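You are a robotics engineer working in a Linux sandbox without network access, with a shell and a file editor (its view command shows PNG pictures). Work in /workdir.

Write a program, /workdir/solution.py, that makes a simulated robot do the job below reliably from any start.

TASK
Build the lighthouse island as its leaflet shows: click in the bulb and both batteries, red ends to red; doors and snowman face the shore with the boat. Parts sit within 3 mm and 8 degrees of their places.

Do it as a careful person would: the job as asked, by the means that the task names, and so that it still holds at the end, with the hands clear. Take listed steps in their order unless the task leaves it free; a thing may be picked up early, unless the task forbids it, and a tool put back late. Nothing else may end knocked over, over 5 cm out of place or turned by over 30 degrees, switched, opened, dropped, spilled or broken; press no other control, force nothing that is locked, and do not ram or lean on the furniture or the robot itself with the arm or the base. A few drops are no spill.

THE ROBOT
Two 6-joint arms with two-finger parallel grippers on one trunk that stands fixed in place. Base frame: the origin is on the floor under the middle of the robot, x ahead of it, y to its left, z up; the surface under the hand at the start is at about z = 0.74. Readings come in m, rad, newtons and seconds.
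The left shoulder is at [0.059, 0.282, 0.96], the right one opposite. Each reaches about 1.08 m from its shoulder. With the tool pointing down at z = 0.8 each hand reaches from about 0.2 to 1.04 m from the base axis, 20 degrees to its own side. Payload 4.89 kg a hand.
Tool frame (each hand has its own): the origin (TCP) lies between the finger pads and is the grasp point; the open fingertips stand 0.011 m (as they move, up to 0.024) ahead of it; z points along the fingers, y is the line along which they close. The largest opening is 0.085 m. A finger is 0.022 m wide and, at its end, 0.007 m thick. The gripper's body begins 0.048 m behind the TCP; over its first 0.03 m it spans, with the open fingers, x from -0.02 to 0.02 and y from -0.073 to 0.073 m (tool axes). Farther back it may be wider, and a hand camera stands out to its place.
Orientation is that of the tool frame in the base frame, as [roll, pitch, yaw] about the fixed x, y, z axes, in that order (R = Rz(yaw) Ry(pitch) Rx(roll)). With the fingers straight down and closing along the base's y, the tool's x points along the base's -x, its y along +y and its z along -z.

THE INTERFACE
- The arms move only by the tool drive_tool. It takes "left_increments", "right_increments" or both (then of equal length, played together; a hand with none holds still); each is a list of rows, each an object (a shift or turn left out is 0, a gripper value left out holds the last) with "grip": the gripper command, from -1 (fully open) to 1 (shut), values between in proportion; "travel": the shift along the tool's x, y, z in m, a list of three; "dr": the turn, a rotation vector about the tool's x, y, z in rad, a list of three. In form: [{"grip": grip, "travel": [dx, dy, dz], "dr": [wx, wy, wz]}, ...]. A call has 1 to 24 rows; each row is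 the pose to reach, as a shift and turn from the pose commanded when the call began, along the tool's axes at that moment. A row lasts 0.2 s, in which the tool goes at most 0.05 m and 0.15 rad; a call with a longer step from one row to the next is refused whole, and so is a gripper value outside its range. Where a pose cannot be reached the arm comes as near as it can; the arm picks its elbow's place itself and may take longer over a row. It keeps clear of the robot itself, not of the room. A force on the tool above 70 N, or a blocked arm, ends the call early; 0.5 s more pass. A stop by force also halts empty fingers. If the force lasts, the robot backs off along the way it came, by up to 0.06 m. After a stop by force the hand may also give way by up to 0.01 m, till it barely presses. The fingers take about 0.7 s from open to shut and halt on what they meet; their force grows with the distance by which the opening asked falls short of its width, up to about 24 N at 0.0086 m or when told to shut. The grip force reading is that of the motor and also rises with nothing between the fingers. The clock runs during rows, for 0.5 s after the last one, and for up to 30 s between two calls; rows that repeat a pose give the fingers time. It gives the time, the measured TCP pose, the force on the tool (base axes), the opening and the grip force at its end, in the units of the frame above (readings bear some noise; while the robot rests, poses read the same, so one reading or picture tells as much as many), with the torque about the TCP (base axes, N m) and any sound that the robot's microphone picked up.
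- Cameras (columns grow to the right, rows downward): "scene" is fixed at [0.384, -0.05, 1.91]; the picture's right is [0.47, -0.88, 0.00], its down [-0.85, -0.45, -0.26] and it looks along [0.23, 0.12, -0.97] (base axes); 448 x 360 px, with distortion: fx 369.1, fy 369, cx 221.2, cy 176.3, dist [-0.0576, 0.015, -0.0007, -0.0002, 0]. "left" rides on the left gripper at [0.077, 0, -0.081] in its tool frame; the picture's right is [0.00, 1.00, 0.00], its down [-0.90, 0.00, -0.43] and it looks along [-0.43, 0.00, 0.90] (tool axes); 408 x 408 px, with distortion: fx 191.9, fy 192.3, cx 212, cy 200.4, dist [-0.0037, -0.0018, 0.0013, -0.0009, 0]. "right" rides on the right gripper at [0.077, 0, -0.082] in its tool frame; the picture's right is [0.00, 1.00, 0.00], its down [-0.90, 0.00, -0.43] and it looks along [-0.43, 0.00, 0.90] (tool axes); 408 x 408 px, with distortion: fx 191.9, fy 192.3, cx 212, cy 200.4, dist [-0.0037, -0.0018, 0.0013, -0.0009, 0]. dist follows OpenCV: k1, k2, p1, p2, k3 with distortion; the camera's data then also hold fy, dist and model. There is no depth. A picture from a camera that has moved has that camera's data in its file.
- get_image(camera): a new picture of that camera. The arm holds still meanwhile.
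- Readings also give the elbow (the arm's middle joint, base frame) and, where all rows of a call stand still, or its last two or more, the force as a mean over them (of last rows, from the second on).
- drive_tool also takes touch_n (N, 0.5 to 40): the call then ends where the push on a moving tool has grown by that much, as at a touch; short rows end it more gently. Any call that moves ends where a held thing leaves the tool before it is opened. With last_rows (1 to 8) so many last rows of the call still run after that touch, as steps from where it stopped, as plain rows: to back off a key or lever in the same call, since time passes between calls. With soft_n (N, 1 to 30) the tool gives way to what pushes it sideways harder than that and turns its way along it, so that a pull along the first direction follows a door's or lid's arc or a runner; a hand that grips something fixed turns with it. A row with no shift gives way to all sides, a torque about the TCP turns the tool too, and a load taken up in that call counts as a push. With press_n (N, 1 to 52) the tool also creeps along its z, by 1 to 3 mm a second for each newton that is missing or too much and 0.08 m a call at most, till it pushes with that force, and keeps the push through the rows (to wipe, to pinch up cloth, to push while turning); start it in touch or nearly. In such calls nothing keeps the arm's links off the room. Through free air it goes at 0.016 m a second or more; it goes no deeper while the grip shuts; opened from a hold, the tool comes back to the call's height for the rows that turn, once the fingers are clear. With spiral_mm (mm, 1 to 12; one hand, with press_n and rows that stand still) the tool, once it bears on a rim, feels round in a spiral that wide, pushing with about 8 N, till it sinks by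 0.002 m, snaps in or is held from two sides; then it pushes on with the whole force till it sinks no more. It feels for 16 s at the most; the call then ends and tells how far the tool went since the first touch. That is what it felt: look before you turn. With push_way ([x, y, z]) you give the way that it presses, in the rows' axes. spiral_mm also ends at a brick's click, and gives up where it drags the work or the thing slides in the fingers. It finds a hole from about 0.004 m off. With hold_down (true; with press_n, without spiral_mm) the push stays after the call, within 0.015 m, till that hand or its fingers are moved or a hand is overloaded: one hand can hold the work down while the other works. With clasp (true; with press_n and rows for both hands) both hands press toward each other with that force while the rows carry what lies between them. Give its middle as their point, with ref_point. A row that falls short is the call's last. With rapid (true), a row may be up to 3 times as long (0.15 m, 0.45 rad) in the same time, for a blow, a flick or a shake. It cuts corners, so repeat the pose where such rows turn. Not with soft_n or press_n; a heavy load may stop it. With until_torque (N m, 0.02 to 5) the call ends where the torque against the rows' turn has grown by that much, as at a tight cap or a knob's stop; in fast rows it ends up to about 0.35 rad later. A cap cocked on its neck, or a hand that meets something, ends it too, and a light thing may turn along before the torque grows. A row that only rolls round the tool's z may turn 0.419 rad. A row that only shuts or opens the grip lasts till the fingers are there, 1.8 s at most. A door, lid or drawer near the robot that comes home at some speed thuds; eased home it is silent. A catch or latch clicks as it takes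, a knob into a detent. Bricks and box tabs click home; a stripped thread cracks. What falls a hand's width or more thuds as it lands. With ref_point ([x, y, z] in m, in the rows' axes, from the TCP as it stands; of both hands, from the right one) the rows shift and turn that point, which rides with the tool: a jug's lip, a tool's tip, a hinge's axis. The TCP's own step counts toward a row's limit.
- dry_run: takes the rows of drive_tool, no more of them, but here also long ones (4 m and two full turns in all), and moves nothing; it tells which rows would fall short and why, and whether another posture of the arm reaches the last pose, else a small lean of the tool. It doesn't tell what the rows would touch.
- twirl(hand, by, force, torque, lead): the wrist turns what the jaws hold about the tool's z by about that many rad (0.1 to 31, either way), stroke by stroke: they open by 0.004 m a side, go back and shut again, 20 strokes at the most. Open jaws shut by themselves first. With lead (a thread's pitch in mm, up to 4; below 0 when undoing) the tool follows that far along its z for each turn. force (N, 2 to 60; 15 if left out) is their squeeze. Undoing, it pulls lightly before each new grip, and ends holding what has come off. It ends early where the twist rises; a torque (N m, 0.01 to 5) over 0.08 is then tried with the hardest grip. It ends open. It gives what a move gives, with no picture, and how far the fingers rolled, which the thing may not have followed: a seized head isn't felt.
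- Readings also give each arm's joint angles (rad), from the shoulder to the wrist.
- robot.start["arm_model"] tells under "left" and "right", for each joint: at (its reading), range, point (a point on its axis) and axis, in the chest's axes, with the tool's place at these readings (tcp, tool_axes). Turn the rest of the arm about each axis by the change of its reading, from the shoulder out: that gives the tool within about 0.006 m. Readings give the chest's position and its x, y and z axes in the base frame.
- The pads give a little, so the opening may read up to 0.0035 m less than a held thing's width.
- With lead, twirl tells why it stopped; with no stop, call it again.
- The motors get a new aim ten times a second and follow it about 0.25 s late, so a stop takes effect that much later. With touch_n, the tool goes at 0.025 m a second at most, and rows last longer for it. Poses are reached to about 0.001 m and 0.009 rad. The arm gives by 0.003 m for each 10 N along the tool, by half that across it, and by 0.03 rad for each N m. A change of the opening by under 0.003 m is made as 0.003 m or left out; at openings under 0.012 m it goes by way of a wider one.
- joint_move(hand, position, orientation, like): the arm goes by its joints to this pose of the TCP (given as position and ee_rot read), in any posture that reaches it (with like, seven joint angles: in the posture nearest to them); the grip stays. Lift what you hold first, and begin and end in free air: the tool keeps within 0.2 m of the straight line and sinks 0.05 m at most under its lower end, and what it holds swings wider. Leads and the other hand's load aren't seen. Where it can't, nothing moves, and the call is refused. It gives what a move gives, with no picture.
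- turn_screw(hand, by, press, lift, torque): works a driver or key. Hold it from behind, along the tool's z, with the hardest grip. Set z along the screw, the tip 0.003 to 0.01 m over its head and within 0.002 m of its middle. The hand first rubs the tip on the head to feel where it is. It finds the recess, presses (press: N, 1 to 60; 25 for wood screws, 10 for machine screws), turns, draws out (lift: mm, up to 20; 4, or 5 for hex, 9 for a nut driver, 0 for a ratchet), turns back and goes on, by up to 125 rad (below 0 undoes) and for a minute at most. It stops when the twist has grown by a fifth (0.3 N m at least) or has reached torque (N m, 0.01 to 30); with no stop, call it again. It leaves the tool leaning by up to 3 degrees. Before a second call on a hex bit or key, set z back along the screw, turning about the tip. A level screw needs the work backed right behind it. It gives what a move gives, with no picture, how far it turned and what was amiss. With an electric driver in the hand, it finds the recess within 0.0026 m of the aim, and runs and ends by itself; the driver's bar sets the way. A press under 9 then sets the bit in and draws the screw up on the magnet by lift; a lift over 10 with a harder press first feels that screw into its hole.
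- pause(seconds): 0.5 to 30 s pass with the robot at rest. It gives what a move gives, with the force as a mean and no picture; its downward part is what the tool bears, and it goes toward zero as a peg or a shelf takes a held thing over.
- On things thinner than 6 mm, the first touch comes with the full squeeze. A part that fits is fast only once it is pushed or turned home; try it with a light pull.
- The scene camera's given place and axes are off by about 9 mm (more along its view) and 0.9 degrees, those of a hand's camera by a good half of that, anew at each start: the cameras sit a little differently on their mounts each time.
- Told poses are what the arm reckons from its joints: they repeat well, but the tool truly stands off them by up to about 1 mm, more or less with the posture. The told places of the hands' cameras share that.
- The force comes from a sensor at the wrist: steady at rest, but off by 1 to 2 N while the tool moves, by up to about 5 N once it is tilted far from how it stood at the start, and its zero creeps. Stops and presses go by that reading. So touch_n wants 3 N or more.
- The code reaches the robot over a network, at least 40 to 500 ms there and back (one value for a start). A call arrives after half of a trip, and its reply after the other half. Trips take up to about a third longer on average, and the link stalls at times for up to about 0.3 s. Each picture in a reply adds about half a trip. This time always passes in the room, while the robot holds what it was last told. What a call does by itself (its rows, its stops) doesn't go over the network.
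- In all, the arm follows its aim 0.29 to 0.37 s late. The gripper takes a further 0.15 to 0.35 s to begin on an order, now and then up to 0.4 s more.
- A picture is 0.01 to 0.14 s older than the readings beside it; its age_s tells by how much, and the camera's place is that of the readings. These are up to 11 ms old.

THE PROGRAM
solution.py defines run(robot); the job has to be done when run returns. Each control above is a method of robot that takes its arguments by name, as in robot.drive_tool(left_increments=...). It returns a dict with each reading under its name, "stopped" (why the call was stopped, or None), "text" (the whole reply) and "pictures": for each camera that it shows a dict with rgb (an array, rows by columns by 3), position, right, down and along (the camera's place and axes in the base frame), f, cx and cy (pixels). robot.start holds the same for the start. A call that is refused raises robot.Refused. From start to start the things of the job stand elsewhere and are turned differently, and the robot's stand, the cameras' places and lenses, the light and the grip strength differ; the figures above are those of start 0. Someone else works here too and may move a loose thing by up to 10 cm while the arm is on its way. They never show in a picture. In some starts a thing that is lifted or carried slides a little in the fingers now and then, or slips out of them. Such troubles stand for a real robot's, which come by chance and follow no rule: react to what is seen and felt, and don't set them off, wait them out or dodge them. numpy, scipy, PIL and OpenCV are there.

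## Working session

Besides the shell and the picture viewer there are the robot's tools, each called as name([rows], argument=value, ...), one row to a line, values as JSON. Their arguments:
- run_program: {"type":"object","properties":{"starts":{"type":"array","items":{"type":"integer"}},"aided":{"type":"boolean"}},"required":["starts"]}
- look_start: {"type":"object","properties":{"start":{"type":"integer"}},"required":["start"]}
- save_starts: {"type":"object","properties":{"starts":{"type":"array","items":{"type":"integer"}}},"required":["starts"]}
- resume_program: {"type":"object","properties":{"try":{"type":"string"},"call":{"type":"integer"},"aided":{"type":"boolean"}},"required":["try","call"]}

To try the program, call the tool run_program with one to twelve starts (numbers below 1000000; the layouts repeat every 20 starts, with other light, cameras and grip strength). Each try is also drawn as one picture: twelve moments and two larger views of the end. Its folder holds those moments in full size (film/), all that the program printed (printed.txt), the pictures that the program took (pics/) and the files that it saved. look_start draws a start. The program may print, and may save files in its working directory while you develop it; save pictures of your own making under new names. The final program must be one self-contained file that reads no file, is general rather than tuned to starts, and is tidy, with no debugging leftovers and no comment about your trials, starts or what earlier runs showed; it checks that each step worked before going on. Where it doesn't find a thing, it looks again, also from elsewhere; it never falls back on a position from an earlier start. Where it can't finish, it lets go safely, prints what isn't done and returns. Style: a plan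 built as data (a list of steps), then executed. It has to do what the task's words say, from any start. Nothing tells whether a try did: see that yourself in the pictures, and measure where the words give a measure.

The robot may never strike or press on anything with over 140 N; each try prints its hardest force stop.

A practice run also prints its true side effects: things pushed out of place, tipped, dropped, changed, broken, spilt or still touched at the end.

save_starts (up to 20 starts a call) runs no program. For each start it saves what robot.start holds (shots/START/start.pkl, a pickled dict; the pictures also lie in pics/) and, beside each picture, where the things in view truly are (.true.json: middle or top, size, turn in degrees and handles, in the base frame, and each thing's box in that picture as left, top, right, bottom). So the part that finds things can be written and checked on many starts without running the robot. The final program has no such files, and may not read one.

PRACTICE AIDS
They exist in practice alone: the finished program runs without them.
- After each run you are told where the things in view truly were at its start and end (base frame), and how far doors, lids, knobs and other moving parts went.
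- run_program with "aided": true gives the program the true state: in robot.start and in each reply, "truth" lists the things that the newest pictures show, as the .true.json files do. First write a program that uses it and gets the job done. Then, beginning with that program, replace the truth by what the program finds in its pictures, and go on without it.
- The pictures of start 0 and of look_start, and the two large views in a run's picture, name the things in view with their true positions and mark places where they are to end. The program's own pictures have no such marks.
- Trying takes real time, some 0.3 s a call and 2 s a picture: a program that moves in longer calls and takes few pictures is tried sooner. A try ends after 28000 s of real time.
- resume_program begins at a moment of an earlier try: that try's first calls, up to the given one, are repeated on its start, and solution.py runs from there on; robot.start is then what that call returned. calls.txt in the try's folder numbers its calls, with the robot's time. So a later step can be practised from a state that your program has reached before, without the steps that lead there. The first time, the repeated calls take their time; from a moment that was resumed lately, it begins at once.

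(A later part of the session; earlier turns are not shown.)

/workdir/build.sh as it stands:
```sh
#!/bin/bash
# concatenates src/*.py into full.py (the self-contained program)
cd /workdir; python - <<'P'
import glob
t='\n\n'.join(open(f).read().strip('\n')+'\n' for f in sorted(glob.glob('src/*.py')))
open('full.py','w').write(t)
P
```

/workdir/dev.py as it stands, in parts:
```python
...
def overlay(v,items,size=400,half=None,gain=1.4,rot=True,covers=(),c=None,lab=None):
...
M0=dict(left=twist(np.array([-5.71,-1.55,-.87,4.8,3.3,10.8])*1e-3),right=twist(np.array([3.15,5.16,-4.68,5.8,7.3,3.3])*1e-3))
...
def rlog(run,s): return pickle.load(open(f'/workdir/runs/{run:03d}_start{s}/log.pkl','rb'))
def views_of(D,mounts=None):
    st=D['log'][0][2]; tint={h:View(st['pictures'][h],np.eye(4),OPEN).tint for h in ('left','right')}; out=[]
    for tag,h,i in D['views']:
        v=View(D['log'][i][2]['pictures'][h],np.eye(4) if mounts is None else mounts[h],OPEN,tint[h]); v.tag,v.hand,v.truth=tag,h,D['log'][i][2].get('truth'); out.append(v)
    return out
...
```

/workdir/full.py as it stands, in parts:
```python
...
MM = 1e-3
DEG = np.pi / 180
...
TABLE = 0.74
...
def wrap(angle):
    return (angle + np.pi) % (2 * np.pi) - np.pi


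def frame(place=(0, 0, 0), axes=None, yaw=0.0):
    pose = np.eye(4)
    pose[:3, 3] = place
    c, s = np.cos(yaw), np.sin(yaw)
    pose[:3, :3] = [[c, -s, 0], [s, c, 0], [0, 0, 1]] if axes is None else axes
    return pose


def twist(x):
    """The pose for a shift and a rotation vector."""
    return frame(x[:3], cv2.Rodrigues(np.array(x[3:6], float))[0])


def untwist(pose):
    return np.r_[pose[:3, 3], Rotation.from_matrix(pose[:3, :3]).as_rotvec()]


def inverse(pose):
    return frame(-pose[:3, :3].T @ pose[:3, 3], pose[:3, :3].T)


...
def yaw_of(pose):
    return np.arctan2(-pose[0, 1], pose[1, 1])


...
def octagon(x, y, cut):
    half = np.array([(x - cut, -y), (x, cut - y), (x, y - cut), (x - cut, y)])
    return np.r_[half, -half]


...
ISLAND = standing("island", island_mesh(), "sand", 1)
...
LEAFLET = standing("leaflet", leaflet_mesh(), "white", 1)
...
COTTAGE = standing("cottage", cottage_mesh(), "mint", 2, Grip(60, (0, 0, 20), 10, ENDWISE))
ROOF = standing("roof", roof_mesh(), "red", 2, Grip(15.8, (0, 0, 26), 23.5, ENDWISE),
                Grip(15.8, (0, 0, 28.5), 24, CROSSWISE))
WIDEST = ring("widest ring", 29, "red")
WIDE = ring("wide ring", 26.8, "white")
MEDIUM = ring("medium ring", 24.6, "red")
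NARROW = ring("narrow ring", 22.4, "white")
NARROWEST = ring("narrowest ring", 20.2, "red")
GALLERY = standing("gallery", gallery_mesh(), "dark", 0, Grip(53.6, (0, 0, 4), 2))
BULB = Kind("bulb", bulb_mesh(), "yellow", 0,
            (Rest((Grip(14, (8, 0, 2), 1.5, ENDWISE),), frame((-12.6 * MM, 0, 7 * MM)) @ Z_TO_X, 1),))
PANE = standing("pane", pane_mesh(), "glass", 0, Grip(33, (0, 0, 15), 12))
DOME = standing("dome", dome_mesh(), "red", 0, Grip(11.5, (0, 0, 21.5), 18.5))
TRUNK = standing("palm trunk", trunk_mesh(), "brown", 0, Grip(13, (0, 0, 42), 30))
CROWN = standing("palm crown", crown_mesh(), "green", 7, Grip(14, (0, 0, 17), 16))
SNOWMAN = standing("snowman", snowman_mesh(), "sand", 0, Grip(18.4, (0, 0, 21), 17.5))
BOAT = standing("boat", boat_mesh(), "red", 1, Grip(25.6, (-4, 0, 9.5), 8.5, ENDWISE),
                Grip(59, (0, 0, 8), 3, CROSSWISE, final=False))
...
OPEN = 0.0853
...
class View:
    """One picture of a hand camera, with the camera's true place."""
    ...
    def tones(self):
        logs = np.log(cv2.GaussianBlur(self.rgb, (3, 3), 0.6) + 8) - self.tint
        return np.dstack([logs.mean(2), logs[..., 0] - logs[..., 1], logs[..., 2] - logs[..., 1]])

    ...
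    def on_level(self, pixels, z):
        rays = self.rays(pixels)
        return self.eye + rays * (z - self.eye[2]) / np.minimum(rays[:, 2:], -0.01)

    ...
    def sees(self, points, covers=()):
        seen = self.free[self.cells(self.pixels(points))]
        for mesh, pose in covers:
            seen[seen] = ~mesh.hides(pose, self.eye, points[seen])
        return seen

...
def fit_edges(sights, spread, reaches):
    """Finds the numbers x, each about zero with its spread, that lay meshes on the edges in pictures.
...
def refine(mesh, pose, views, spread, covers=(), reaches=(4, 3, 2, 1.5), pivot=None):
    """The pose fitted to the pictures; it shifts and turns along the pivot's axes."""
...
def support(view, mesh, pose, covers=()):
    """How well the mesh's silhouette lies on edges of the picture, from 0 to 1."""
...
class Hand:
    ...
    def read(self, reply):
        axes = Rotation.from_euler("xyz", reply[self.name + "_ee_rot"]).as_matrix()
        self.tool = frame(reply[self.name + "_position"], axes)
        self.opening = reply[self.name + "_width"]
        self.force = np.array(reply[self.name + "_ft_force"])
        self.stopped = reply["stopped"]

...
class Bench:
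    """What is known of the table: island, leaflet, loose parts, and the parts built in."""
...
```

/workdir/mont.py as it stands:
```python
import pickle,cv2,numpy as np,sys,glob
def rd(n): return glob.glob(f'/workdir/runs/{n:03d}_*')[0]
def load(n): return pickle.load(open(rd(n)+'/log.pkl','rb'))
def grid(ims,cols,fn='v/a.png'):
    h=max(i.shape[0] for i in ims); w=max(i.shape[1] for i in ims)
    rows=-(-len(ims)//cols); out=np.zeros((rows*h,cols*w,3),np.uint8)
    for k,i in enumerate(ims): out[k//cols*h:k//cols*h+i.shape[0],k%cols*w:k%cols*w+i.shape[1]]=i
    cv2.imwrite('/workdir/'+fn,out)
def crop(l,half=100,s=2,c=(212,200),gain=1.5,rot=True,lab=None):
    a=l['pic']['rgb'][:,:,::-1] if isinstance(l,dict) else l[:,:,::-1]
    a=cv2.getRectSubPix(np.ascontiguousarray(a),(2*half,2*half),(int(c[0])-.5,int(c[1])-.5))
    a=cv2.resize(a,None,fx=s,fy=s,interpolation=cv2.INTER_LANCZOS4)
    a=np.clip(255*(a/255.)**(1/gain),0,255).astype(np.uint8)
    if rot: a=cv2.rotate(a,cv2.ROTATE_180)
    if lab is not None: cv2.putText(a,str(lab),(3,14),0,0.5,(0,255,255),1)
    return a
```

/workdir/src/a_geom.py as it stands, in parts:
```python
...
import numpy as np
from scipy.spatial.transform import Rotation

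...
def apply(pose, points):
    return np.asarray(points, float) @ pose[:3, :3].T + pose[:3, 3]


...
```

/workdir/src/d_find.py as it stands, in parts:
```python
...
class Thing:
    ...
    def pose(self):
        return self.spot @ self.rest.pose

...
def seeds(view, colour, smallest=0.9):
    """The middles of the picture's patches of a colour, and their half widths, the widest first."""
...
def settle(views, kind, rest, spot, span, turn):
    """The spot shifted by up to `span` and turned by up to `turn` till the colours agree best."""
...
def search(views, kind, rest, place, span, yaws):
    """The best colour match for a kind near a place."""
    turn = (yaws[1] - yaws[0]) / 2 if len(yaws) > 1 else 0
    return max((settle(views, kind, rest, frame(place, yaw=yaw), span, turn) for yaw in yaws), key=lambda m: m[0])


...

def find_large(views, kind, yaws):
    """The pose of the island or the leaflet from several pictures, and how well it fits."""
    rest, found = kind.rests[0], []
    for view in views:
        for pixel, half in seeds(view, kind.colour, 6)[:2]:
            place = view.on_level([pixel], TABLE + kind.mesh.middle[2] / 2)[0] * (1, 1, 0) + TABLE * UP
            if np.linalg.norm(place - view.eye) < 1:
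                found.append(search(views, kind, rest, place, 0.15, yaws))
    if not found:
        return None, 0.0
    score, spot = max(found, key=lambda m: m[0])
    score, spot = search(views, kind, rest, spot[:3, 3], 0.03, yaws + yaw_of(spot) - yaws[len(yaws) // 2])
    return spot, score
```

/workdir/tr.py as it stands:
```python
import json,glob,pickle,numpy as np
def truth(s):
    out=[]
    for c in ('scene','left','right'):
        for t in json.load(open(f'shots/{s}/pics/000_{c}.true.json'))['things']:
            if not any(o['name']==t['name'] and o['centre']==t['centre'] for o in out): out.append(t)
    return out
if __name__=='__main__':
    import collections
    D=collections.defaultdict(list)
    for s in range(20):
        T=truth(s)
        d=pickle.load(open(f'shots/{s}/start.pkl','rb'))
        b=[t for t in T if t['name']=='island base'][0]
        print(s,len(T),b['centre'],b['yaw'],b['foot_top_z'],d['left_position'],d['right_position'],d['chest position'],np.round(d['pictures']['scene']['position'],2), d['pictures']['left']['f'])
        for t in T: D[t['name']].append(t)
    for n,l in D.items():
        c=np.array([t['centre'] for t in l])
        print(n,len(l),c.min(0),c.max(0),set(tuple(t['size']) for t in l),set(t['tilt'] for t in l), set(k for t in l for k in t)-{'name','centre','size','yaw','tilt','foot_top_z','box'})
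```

View /workdir/v/a.png

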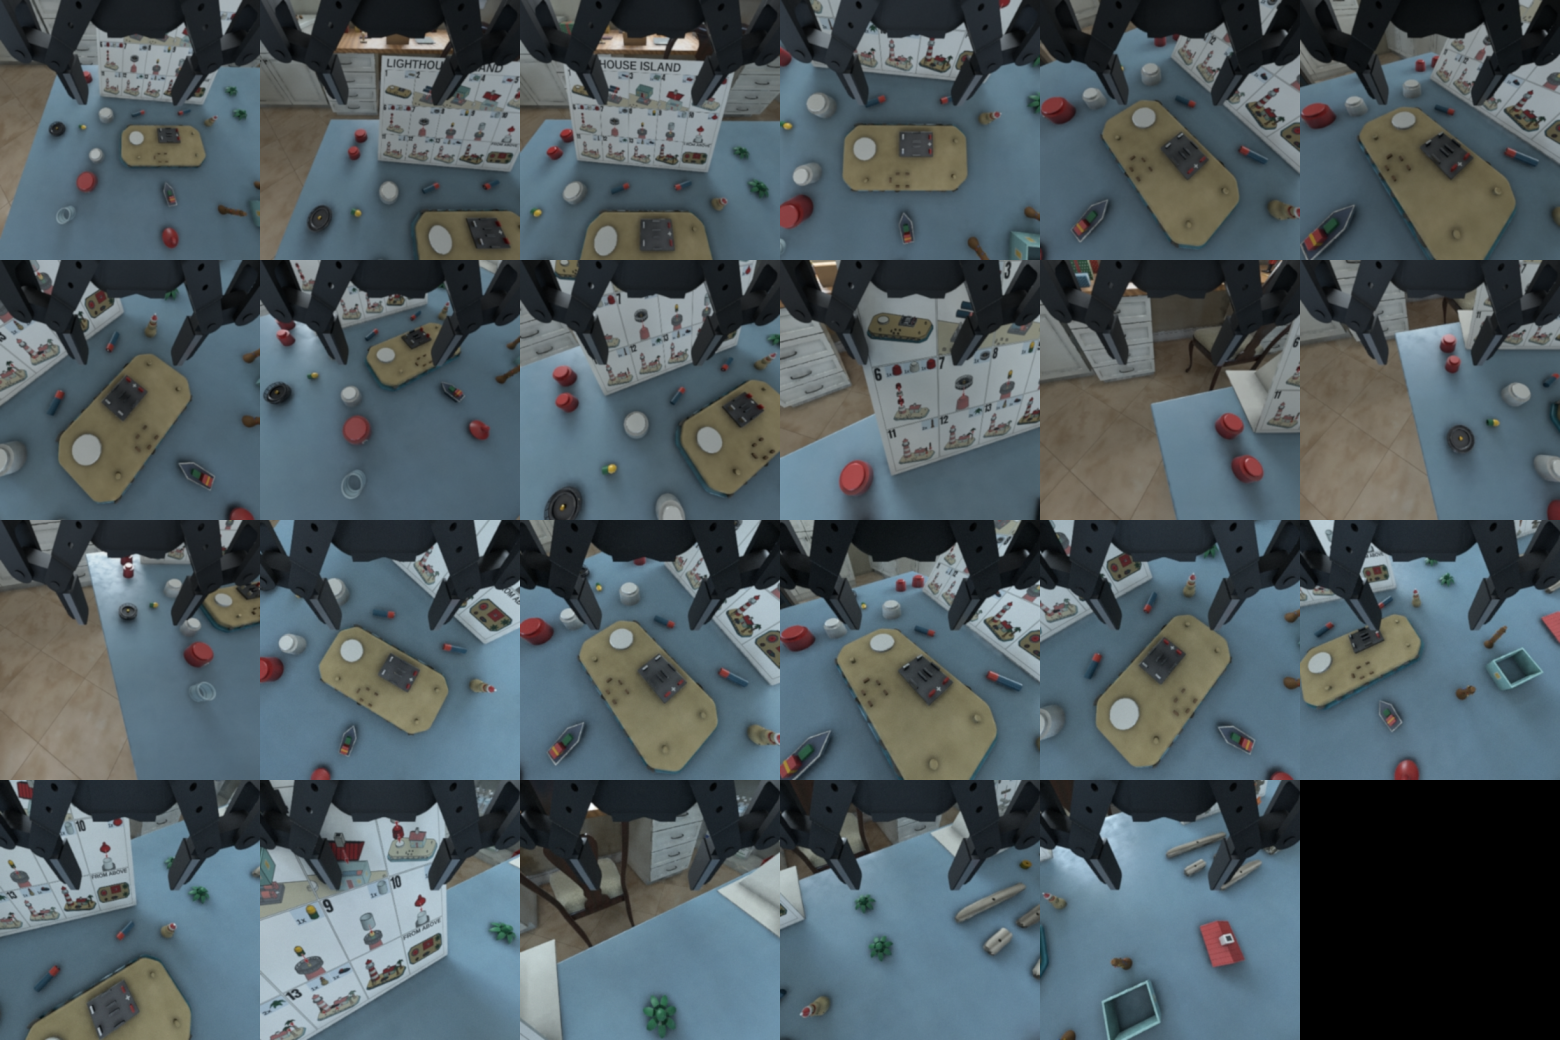

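```bash
cd /workdir; python - <<'E'
t=open('src/d_find.py').read()
a=t.index('def find_large')
t=t[:a]+'''def find_large(views, kind, places, yaws):
    """The island or the leaflet in several pictures, searched round the given places: score and pose."""
    rest = kind.rests[0]
    _, spot = max((search(views, kind, rest, place, 0.14, yaws) for place in places), key=lambda m: m[0])
    return settle(views, kind, rest, spot, 0.02, 6 * DEG)


def calibrate(views, island):
    """How the camera that took these pictures of the island sits on its mount, and the island's pose."""
    def sight(view):
        def place(x):
            return view.pose @ inverse(view.told @ mount @ twist(x[:6])) @ island @ twist(x[6:])
        return view, ISLAND.mesh, (), place

    mount = inverse(views[0].told) @ views[0].pose
    for reaches in ((14, 12, 10, 8, 6, 5, 4), (4, 3, 2, 1.5, 1.5)):
        x = fit_edges([sight(view) for view in views], [0.005] * 3 + [0.012] * 3 + [0.01, 0.01, 0, 0, 0, 0.05], reaches)
        mount, island = mount @ twist(x[:6]), island @ twist(x[6:])
        for view in views:
            view.mount(mount)
    return mount, island
'''
open('src/d_find.py','w').write(t)
E
./build.sh; cat > t6.py <<'E'
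from dev import *
import time
from tr import truth
rng=np.random.default_rng(0); ims=[]
for s in (0,8,5):
    D=rlog(10,s); V=views_of(D); b=[t for t in truth(s) if t['name']=='island base'][0]
    O=V[:3]
    places=[v.on_level([p],TABLE)[0] for v in O for p,_ in seeds(v,'sand',6)[:2]]
    sc,I=find_large(O,ISLAND,[p for p in places if abs(p[1])<.6 and p[0]<1.1],np.arange(12)*30*DEG)
    t=time.time(); sl,Lf=find_large(O[1:],LEAFLET,[np.array([x,y,TABLE]) for x in (.7,.85,1.0) for y in (-.15,.15)],np.array([-10,0,10])*DEG); t=time.time()-t
    print(s,sc,sl,Lf[:2,3],yaw_of(Lf)/DEG,t)
    for h in ('left','right'):
        C=[v for v in V if v.hand==h and v.tag=='cal']
        t=time.time(); M,I2=calibrate(C,I); t=time.time()-t
        print(' ',h,untwist(M)*1e3,(I2[:2,3]-b['centre'][:2])*1e3,'%.2f'%(wrap(yaw_of(I2)-b['yaw']*DEG)/DEG),np.array([support(v,ISLAND.mesh,I2) for v in C]),'%.1f s'%t)
        ok=0
        for k in range(10):
            for v in C: v.mount(M@twist(np.random.default_rng(k).normal(size=6)*([.005]*3+[.01]*3)))
            M2,_=calibrate(C,I); ok+=np.abs(untwist(inverse(M)@M2)).max()<.0006
        print('   conv',ok)
        for v in V:
            if v.hand==h: v.mount(M)
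    L2=refine(LEAFLET.mesh,Lf,O,[.02,.02,0,0,0,.1],reaches=(10,8,6,4,3,2)); print('  leaflet',L2[:2,3],yaw_of(L2)/DEG,[round(support(v,LEAFLET.mesh,L2),2) for v in O])
    ims.append(overlay(O[2],[(LEAFLET.mesh,L2)],c=np.array([204,204]),half=204))
grid(ims,3)
E
python t6.py
```

```text
0 0.708126065463655 0.48842934221509304 [0.933 0.062] -2.2446718750000008 0.13217878341674805
  left [-5.294 -1.66  -0.742  3.22   1.707 13.119] [-0.782 -0.182] -0.49 [0.805 0.778 0.828 0.807] 0.3 s
   conv 5
  right [ 3.456  5.364 -4.611  5.134  6.72   2.732] [ 0.041 -0.537] -0.43 [0.777 0.802 0.816 0.776] 0.2 s
   conv 9
  leaflet [0.93  0.054] -1.536731431287865 [np.float64(0.62), np.float64(0.62), np.float64(0.44)]
8 0.4759781007367658 0.5233802874953382 [ 0.77  -0.026] -3.895184375 0.12486529350280762
  left [ 6.231 -4.819 -6.97  -6.091 -9.613 -2.584] [-0.349 -0.954] -0.26 [0.714 0.701 0.625 0.733] 0.2 s
   conv 8
  right [-1.813  2.307 -1.97   5.44  11.46  -4.822] [-0.061 -0.547] 0.10 [0.762 0.697 0.658 0.728] 0.3 s
   conv 8
  leaflet [ 0.769 -0.027] -5.430572165300259 [np.float64(0.38), np.float64(0.66), np.float64(0.33)]
5 0.3945249482201369 0.4789414230479796 [ 0.894 -0.112] -1.9641531249999995 0.13168668746948242
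  left [1.106 2.219 3.898 8.039 4.483 4.699] [-0.378 -1.033] 0.26 [0.745 0.748 0.607 0.751] 0.3 s
   conv 10
  right [ 0.305  2.391  9.745  2.808 11.96   4.132] [ 1.235 -0.721] 0.59 [0.786 0.753 0.66  0.775] 0.3 s
   conv 10
  leaflet [ 0.903 -0.131] -2.0941672488859884 [np.float64(0.82), np.float64(0.87), np.float64(0.36)]
```

```bash
cd /workdir; python - <<'E'
t=open('src/d_find.py').read()
a=t.index('def calibrate')
t=t[:a]+'''def calibrate(views, island):
    """How the camera that took these pictures of the island sits on its mount, and the island's pose."""
    def placer(view):
        return lambda x: view.pose @ inverse(view.told @ mount @ twist(x[:6])) @ island @ twist(x[6:])

    def misses(x):
        return np.r_[np.concatenate([(view.pixels(apply(placer(view)(x * spread), marks)) - pixels).ravel()
                                     for view, pixels in zip(views, seen)]), x]

    mount = inverse(views[0].told) @ views[0].pose
    spread = np.array([0.005] * 3 + [0.012] * 3 + [0.01, 0.01, 0, 0, 0, 0.05])
    marks = np.c_[octagon(0.13, 0.07, 0.03), np.full(8, 0.022)]
    seen = []
    for view in views:
        pose = settle([view], ISLAND, ISLAND.rests[0], island, 0.02, 5 * DEG)[1]
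        pose = refine(ISLAND.mesh, pose, [view], (0.01, 0.01, 0.01, 0.02, 0.02, 0.05), reaches=(7, 5, 4, 3, 2))
        seen.append(view.pixels(apply(pose, marks)))
    x = least_squares(misses, np.zeros(12), loss="soft_l1").x * spread
    for reaches in ((3, 2, 1.5, 1.5), ()):
        mount, island = mount @ twist(x[:6]), island @ twist(x[6:])
        for view in views:
            view.mount(mount)
        x = fit_edges([(view, ISLAND.mesh, (), placer(view)) for view in views], spread, reaches)
    return mount, island
'''
open('src/d_find.py','w').write(t)
t=open('src/a_geom.py').read()
t=t.replace("from scipy.spatial","from scipy.optimize import least_squares\nfrom scipy.spatial")
open('src/a_geom.py','w').write(t)
E
./build.sh; sed -i 's/ok+=np.abs(untwist(inverse(M)@M2)).max()<.0006/ok=np.maximum(ok,np.abs(untwist(inverse(M)@M2))*1e3)/' t6.py; python t6.py
```

```text
0 0.708126065463655 0.48842934221509304 [0.933 0.062] -2.2446718750000008 0.13434982299804688
  left [-5.361 -1.632 -0.733  3.28   2.457 10.914] [-0.765 -0.185] -0.36 [0.806 0.779 0.827 0.808] 0.5 s
   conv [0.107 0.117 0.028 0.478 1.231 3.732]
  right [ 3.444  5.354 -4.611  5.097  6.841  2.428] [ 0.043 -0.537] -0.41 [0.777 0.802 0.816 0.775] 0.5 s
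   conv [0.063 0.021 0.007 0.106 0.823 2.546]
  leaflet [0.93  0.054] -1.3966496756486186 [np.float64(0.72), np.float64(0.62), np.float64(0.44)]
8 0.4759781007367658 0.5233802874953382 [ 0.77  -0.026] -3.895184375 0.13593316078186035
  left [ 6.18  -4.746 -6.937 -5.769 -9.566 -1.953] [-0.356 -0.953] -0.30 [0.714 0.701 0.623 0.732] 0.4 s
   conv [0.141 0.102 0.044 0.463 0.613 1.99 ]
  right [-1.776  2.29  -1.988  5.37  10.917 -2.92 ] [-0.057 -0.531] -0.02 [0.763 0.699 0.659 0.726] 0.5 s
   conv [0.369 0.287 0.027 1.028 1.777 3.632]
  leaflet [ 0.769 -0.027] -5.444037112485959 [np.float64(0.35), np.float64(0.67), np.float64(0.32)]
5 0.3945249482201369 0.4789414230479796 [ 0.894 -0.112] -1.9641531249999995 0.13032269477844238
  left [1.078 2.197 3.898 7.94  4.615 4.495] [-0.375 -1.042] 0.27 [0.743 0.746 0.604 0.751] 0.4 s
   conv [0.107 0.043 0.051 0.172 1.906 6.375]
  right [ 0.297  2.34   9.72   2.595 12.032  3.985] [ 1.234 -0.717] 0.60 [0.785 0.75  0.665 0.775] 0.5 s
   conv [0.161 0.748 0.298 3.063 0.723 5.513]
  leaflet [ 0.903 -0.131] -2.080954579038706 [np.float64(0.83), np.float64(0.87), np.float64(0.36)]
```

```bash
cd /workdir; cat >> dev.py <<'E'
NAMES={'widest tower ring':WIDEST,'wide tower ring':WIDE,'medium tower ring':MEDIUM,'narrow tower ring':NARROW,'narrowest tower ring':NARROWEST,'lighthouse gallery':GALLERY,'lantern pane':PANE,'lantern dome':DOME,'keeper cottage':COTTAGE,'cottage roof':ROOF,'palm trunk':TRUNK,'palm crown':CROWN,'little rowboat':BOAT,'beacon bulb':BULB,'sand snowman':SNOWMAN}
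def prepared(run,s):
    D=rlog(run,s); V=views_of(D); O=V[:3]; b=Bench()
    places=[v.on_level([p],TABLE)[0] for v in O for p,_ in seeds(v,'sand',6)[:2]]
    sc,I=find_large(O,ISLAND,[p for p in places if abs(p[1])<.6 and p[0]<1.1],np.arange(12)*30*DEG)
    sl,Lf=find_large(O[1:],LEAFLET,[np.array([x,y,TABLE]) for x in (.7,.85,1.0) for y in (-.15,.15)],np.array([-10,0,10])*DEG)
    for h in ('left','right'):
        M,I=calibrate([v for v in V if v.hand==h and v.tag=='cal'],I)
        for v in V:
            if v.hand==h: v.mount(M)
    b.island=I; b.leaflet=refine(LEAFLET.mesh,Lf,O,[.02,.02,0,0,0,.1],reaches=(10,8,6,4,3,2))
    return b,V
E
cat > t7.py <<'E'
from dev import *
from tr import truth
ims=[]
for s in (0,8,5):
    b,V=prepared(10,s); c=[t for t in truth(s) if t['name']=='lantern pane'][0]['centre']; T=frame([c[0],c[1],.74])
    W=[v for v in V if v.tag=='survey' and v.sees(apply(T,PANE.mesh.points)).all()]
    for v in (W*3)[:3]:
        u=np.round(v.pixels(np.array(c))).astype(int)
        ims.append(overlay(v,[],size=260,c=u,half=32)); ims.append(overlay(v,[(PANE.mesh,T)],size=260,c=u,half=32,lab='%.2f'%support(v,PANE.mesh,T)))
L=load(9)
for i in (20,21,22,23):
    v=View(L[i]['pic'],np.eye(4),OPEN,np.zeros(3)); ims.append(overlay(v,[],size=260,c=np.array([212,230 if i<22 else 140]),half=80))
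grid(ims,6)
E
python t7.py
```

```text
(no output)
```

View /workdir/v/a.png

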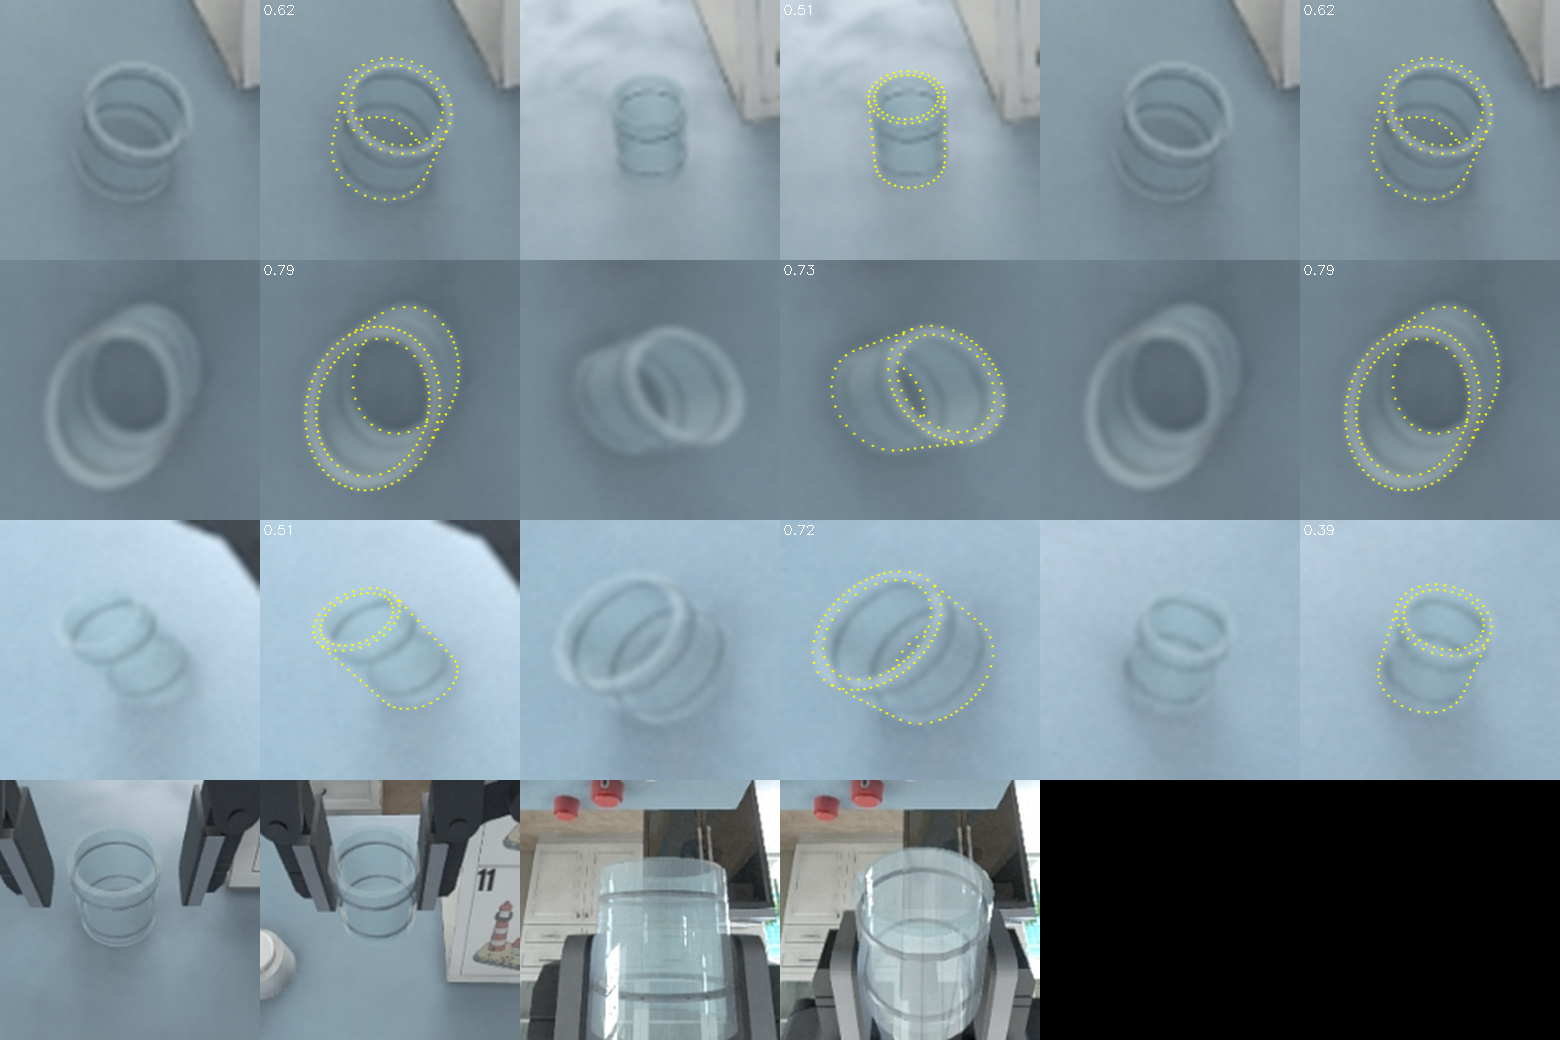

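```bash
cd /workdir; cat > t8.py <<'E'
from dev import *
L=[l for l in load(5) if l['tag']=='pane']+[load(9)[20]]
V=[View(l['pic'],M0['left'],OPEN,np.zeros(3)) for l in L]
a=np.arange(48)*2*np.pi/48
def dog(v):
    g=v.tones[...,0].astype(np.float32); return cv2.GaussianBlur(g,(0,0),.5)-cv2.GaussianBlur(g,(0,0),1.8)
G=[dog(v) for v in V]
def sc(r,z,x=927.3,y=317.5):
    p=np.c_[x+r*np.cos(a),y+r*np.sin(a),740+z+0*a]*MM
    return np.mean([np.clip(cv2.remap(g,*v.pixels(p).astype(np.float32).T[:,None],cv2.INTER_LINEAR),-.06,.06).mean() for v,g in zip(V,G)])
rs=np.arange(13,19,.25); zs=np.arange(-2,40,.25)
S=np.array([[sc(r,z) for r in rs] for z in zs])
from scipy import ndimage as N
for sg in (1,-1):
    for i,j in zip(*np.nonzero((sg*S==N.maximum_filter(sg*S,7))&(sg*S>.008))): print(sg,zs[i],rs[j],S[i,j])
E
python t8.py
```

```text
1 0.5 16.25 0.020957874
1 7.0 14.0 0.020088537
1 7.5 18.0 0.020474462
1 27.0 14.0 0.029797932
1 27.75 18.25 0.02456171
1 30.25 18.25 0.011959851
1 30.5 13.25 0.00866672
1 36.25 15.5 0.040030506
-1 0.75 18.25 -0.01540408
-1 2.75 18.75 -0.01299041
-1 7.0 16.0 -0.03538859
-1 17.0 13.5 -0.008040391
-1 27.25 16.0 -0.04493476
-1 33.0 18.75 -0.0082691815
-1 35.75 13.0 -0.034677077
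-1 36.25 18.25 -0.020755164
```

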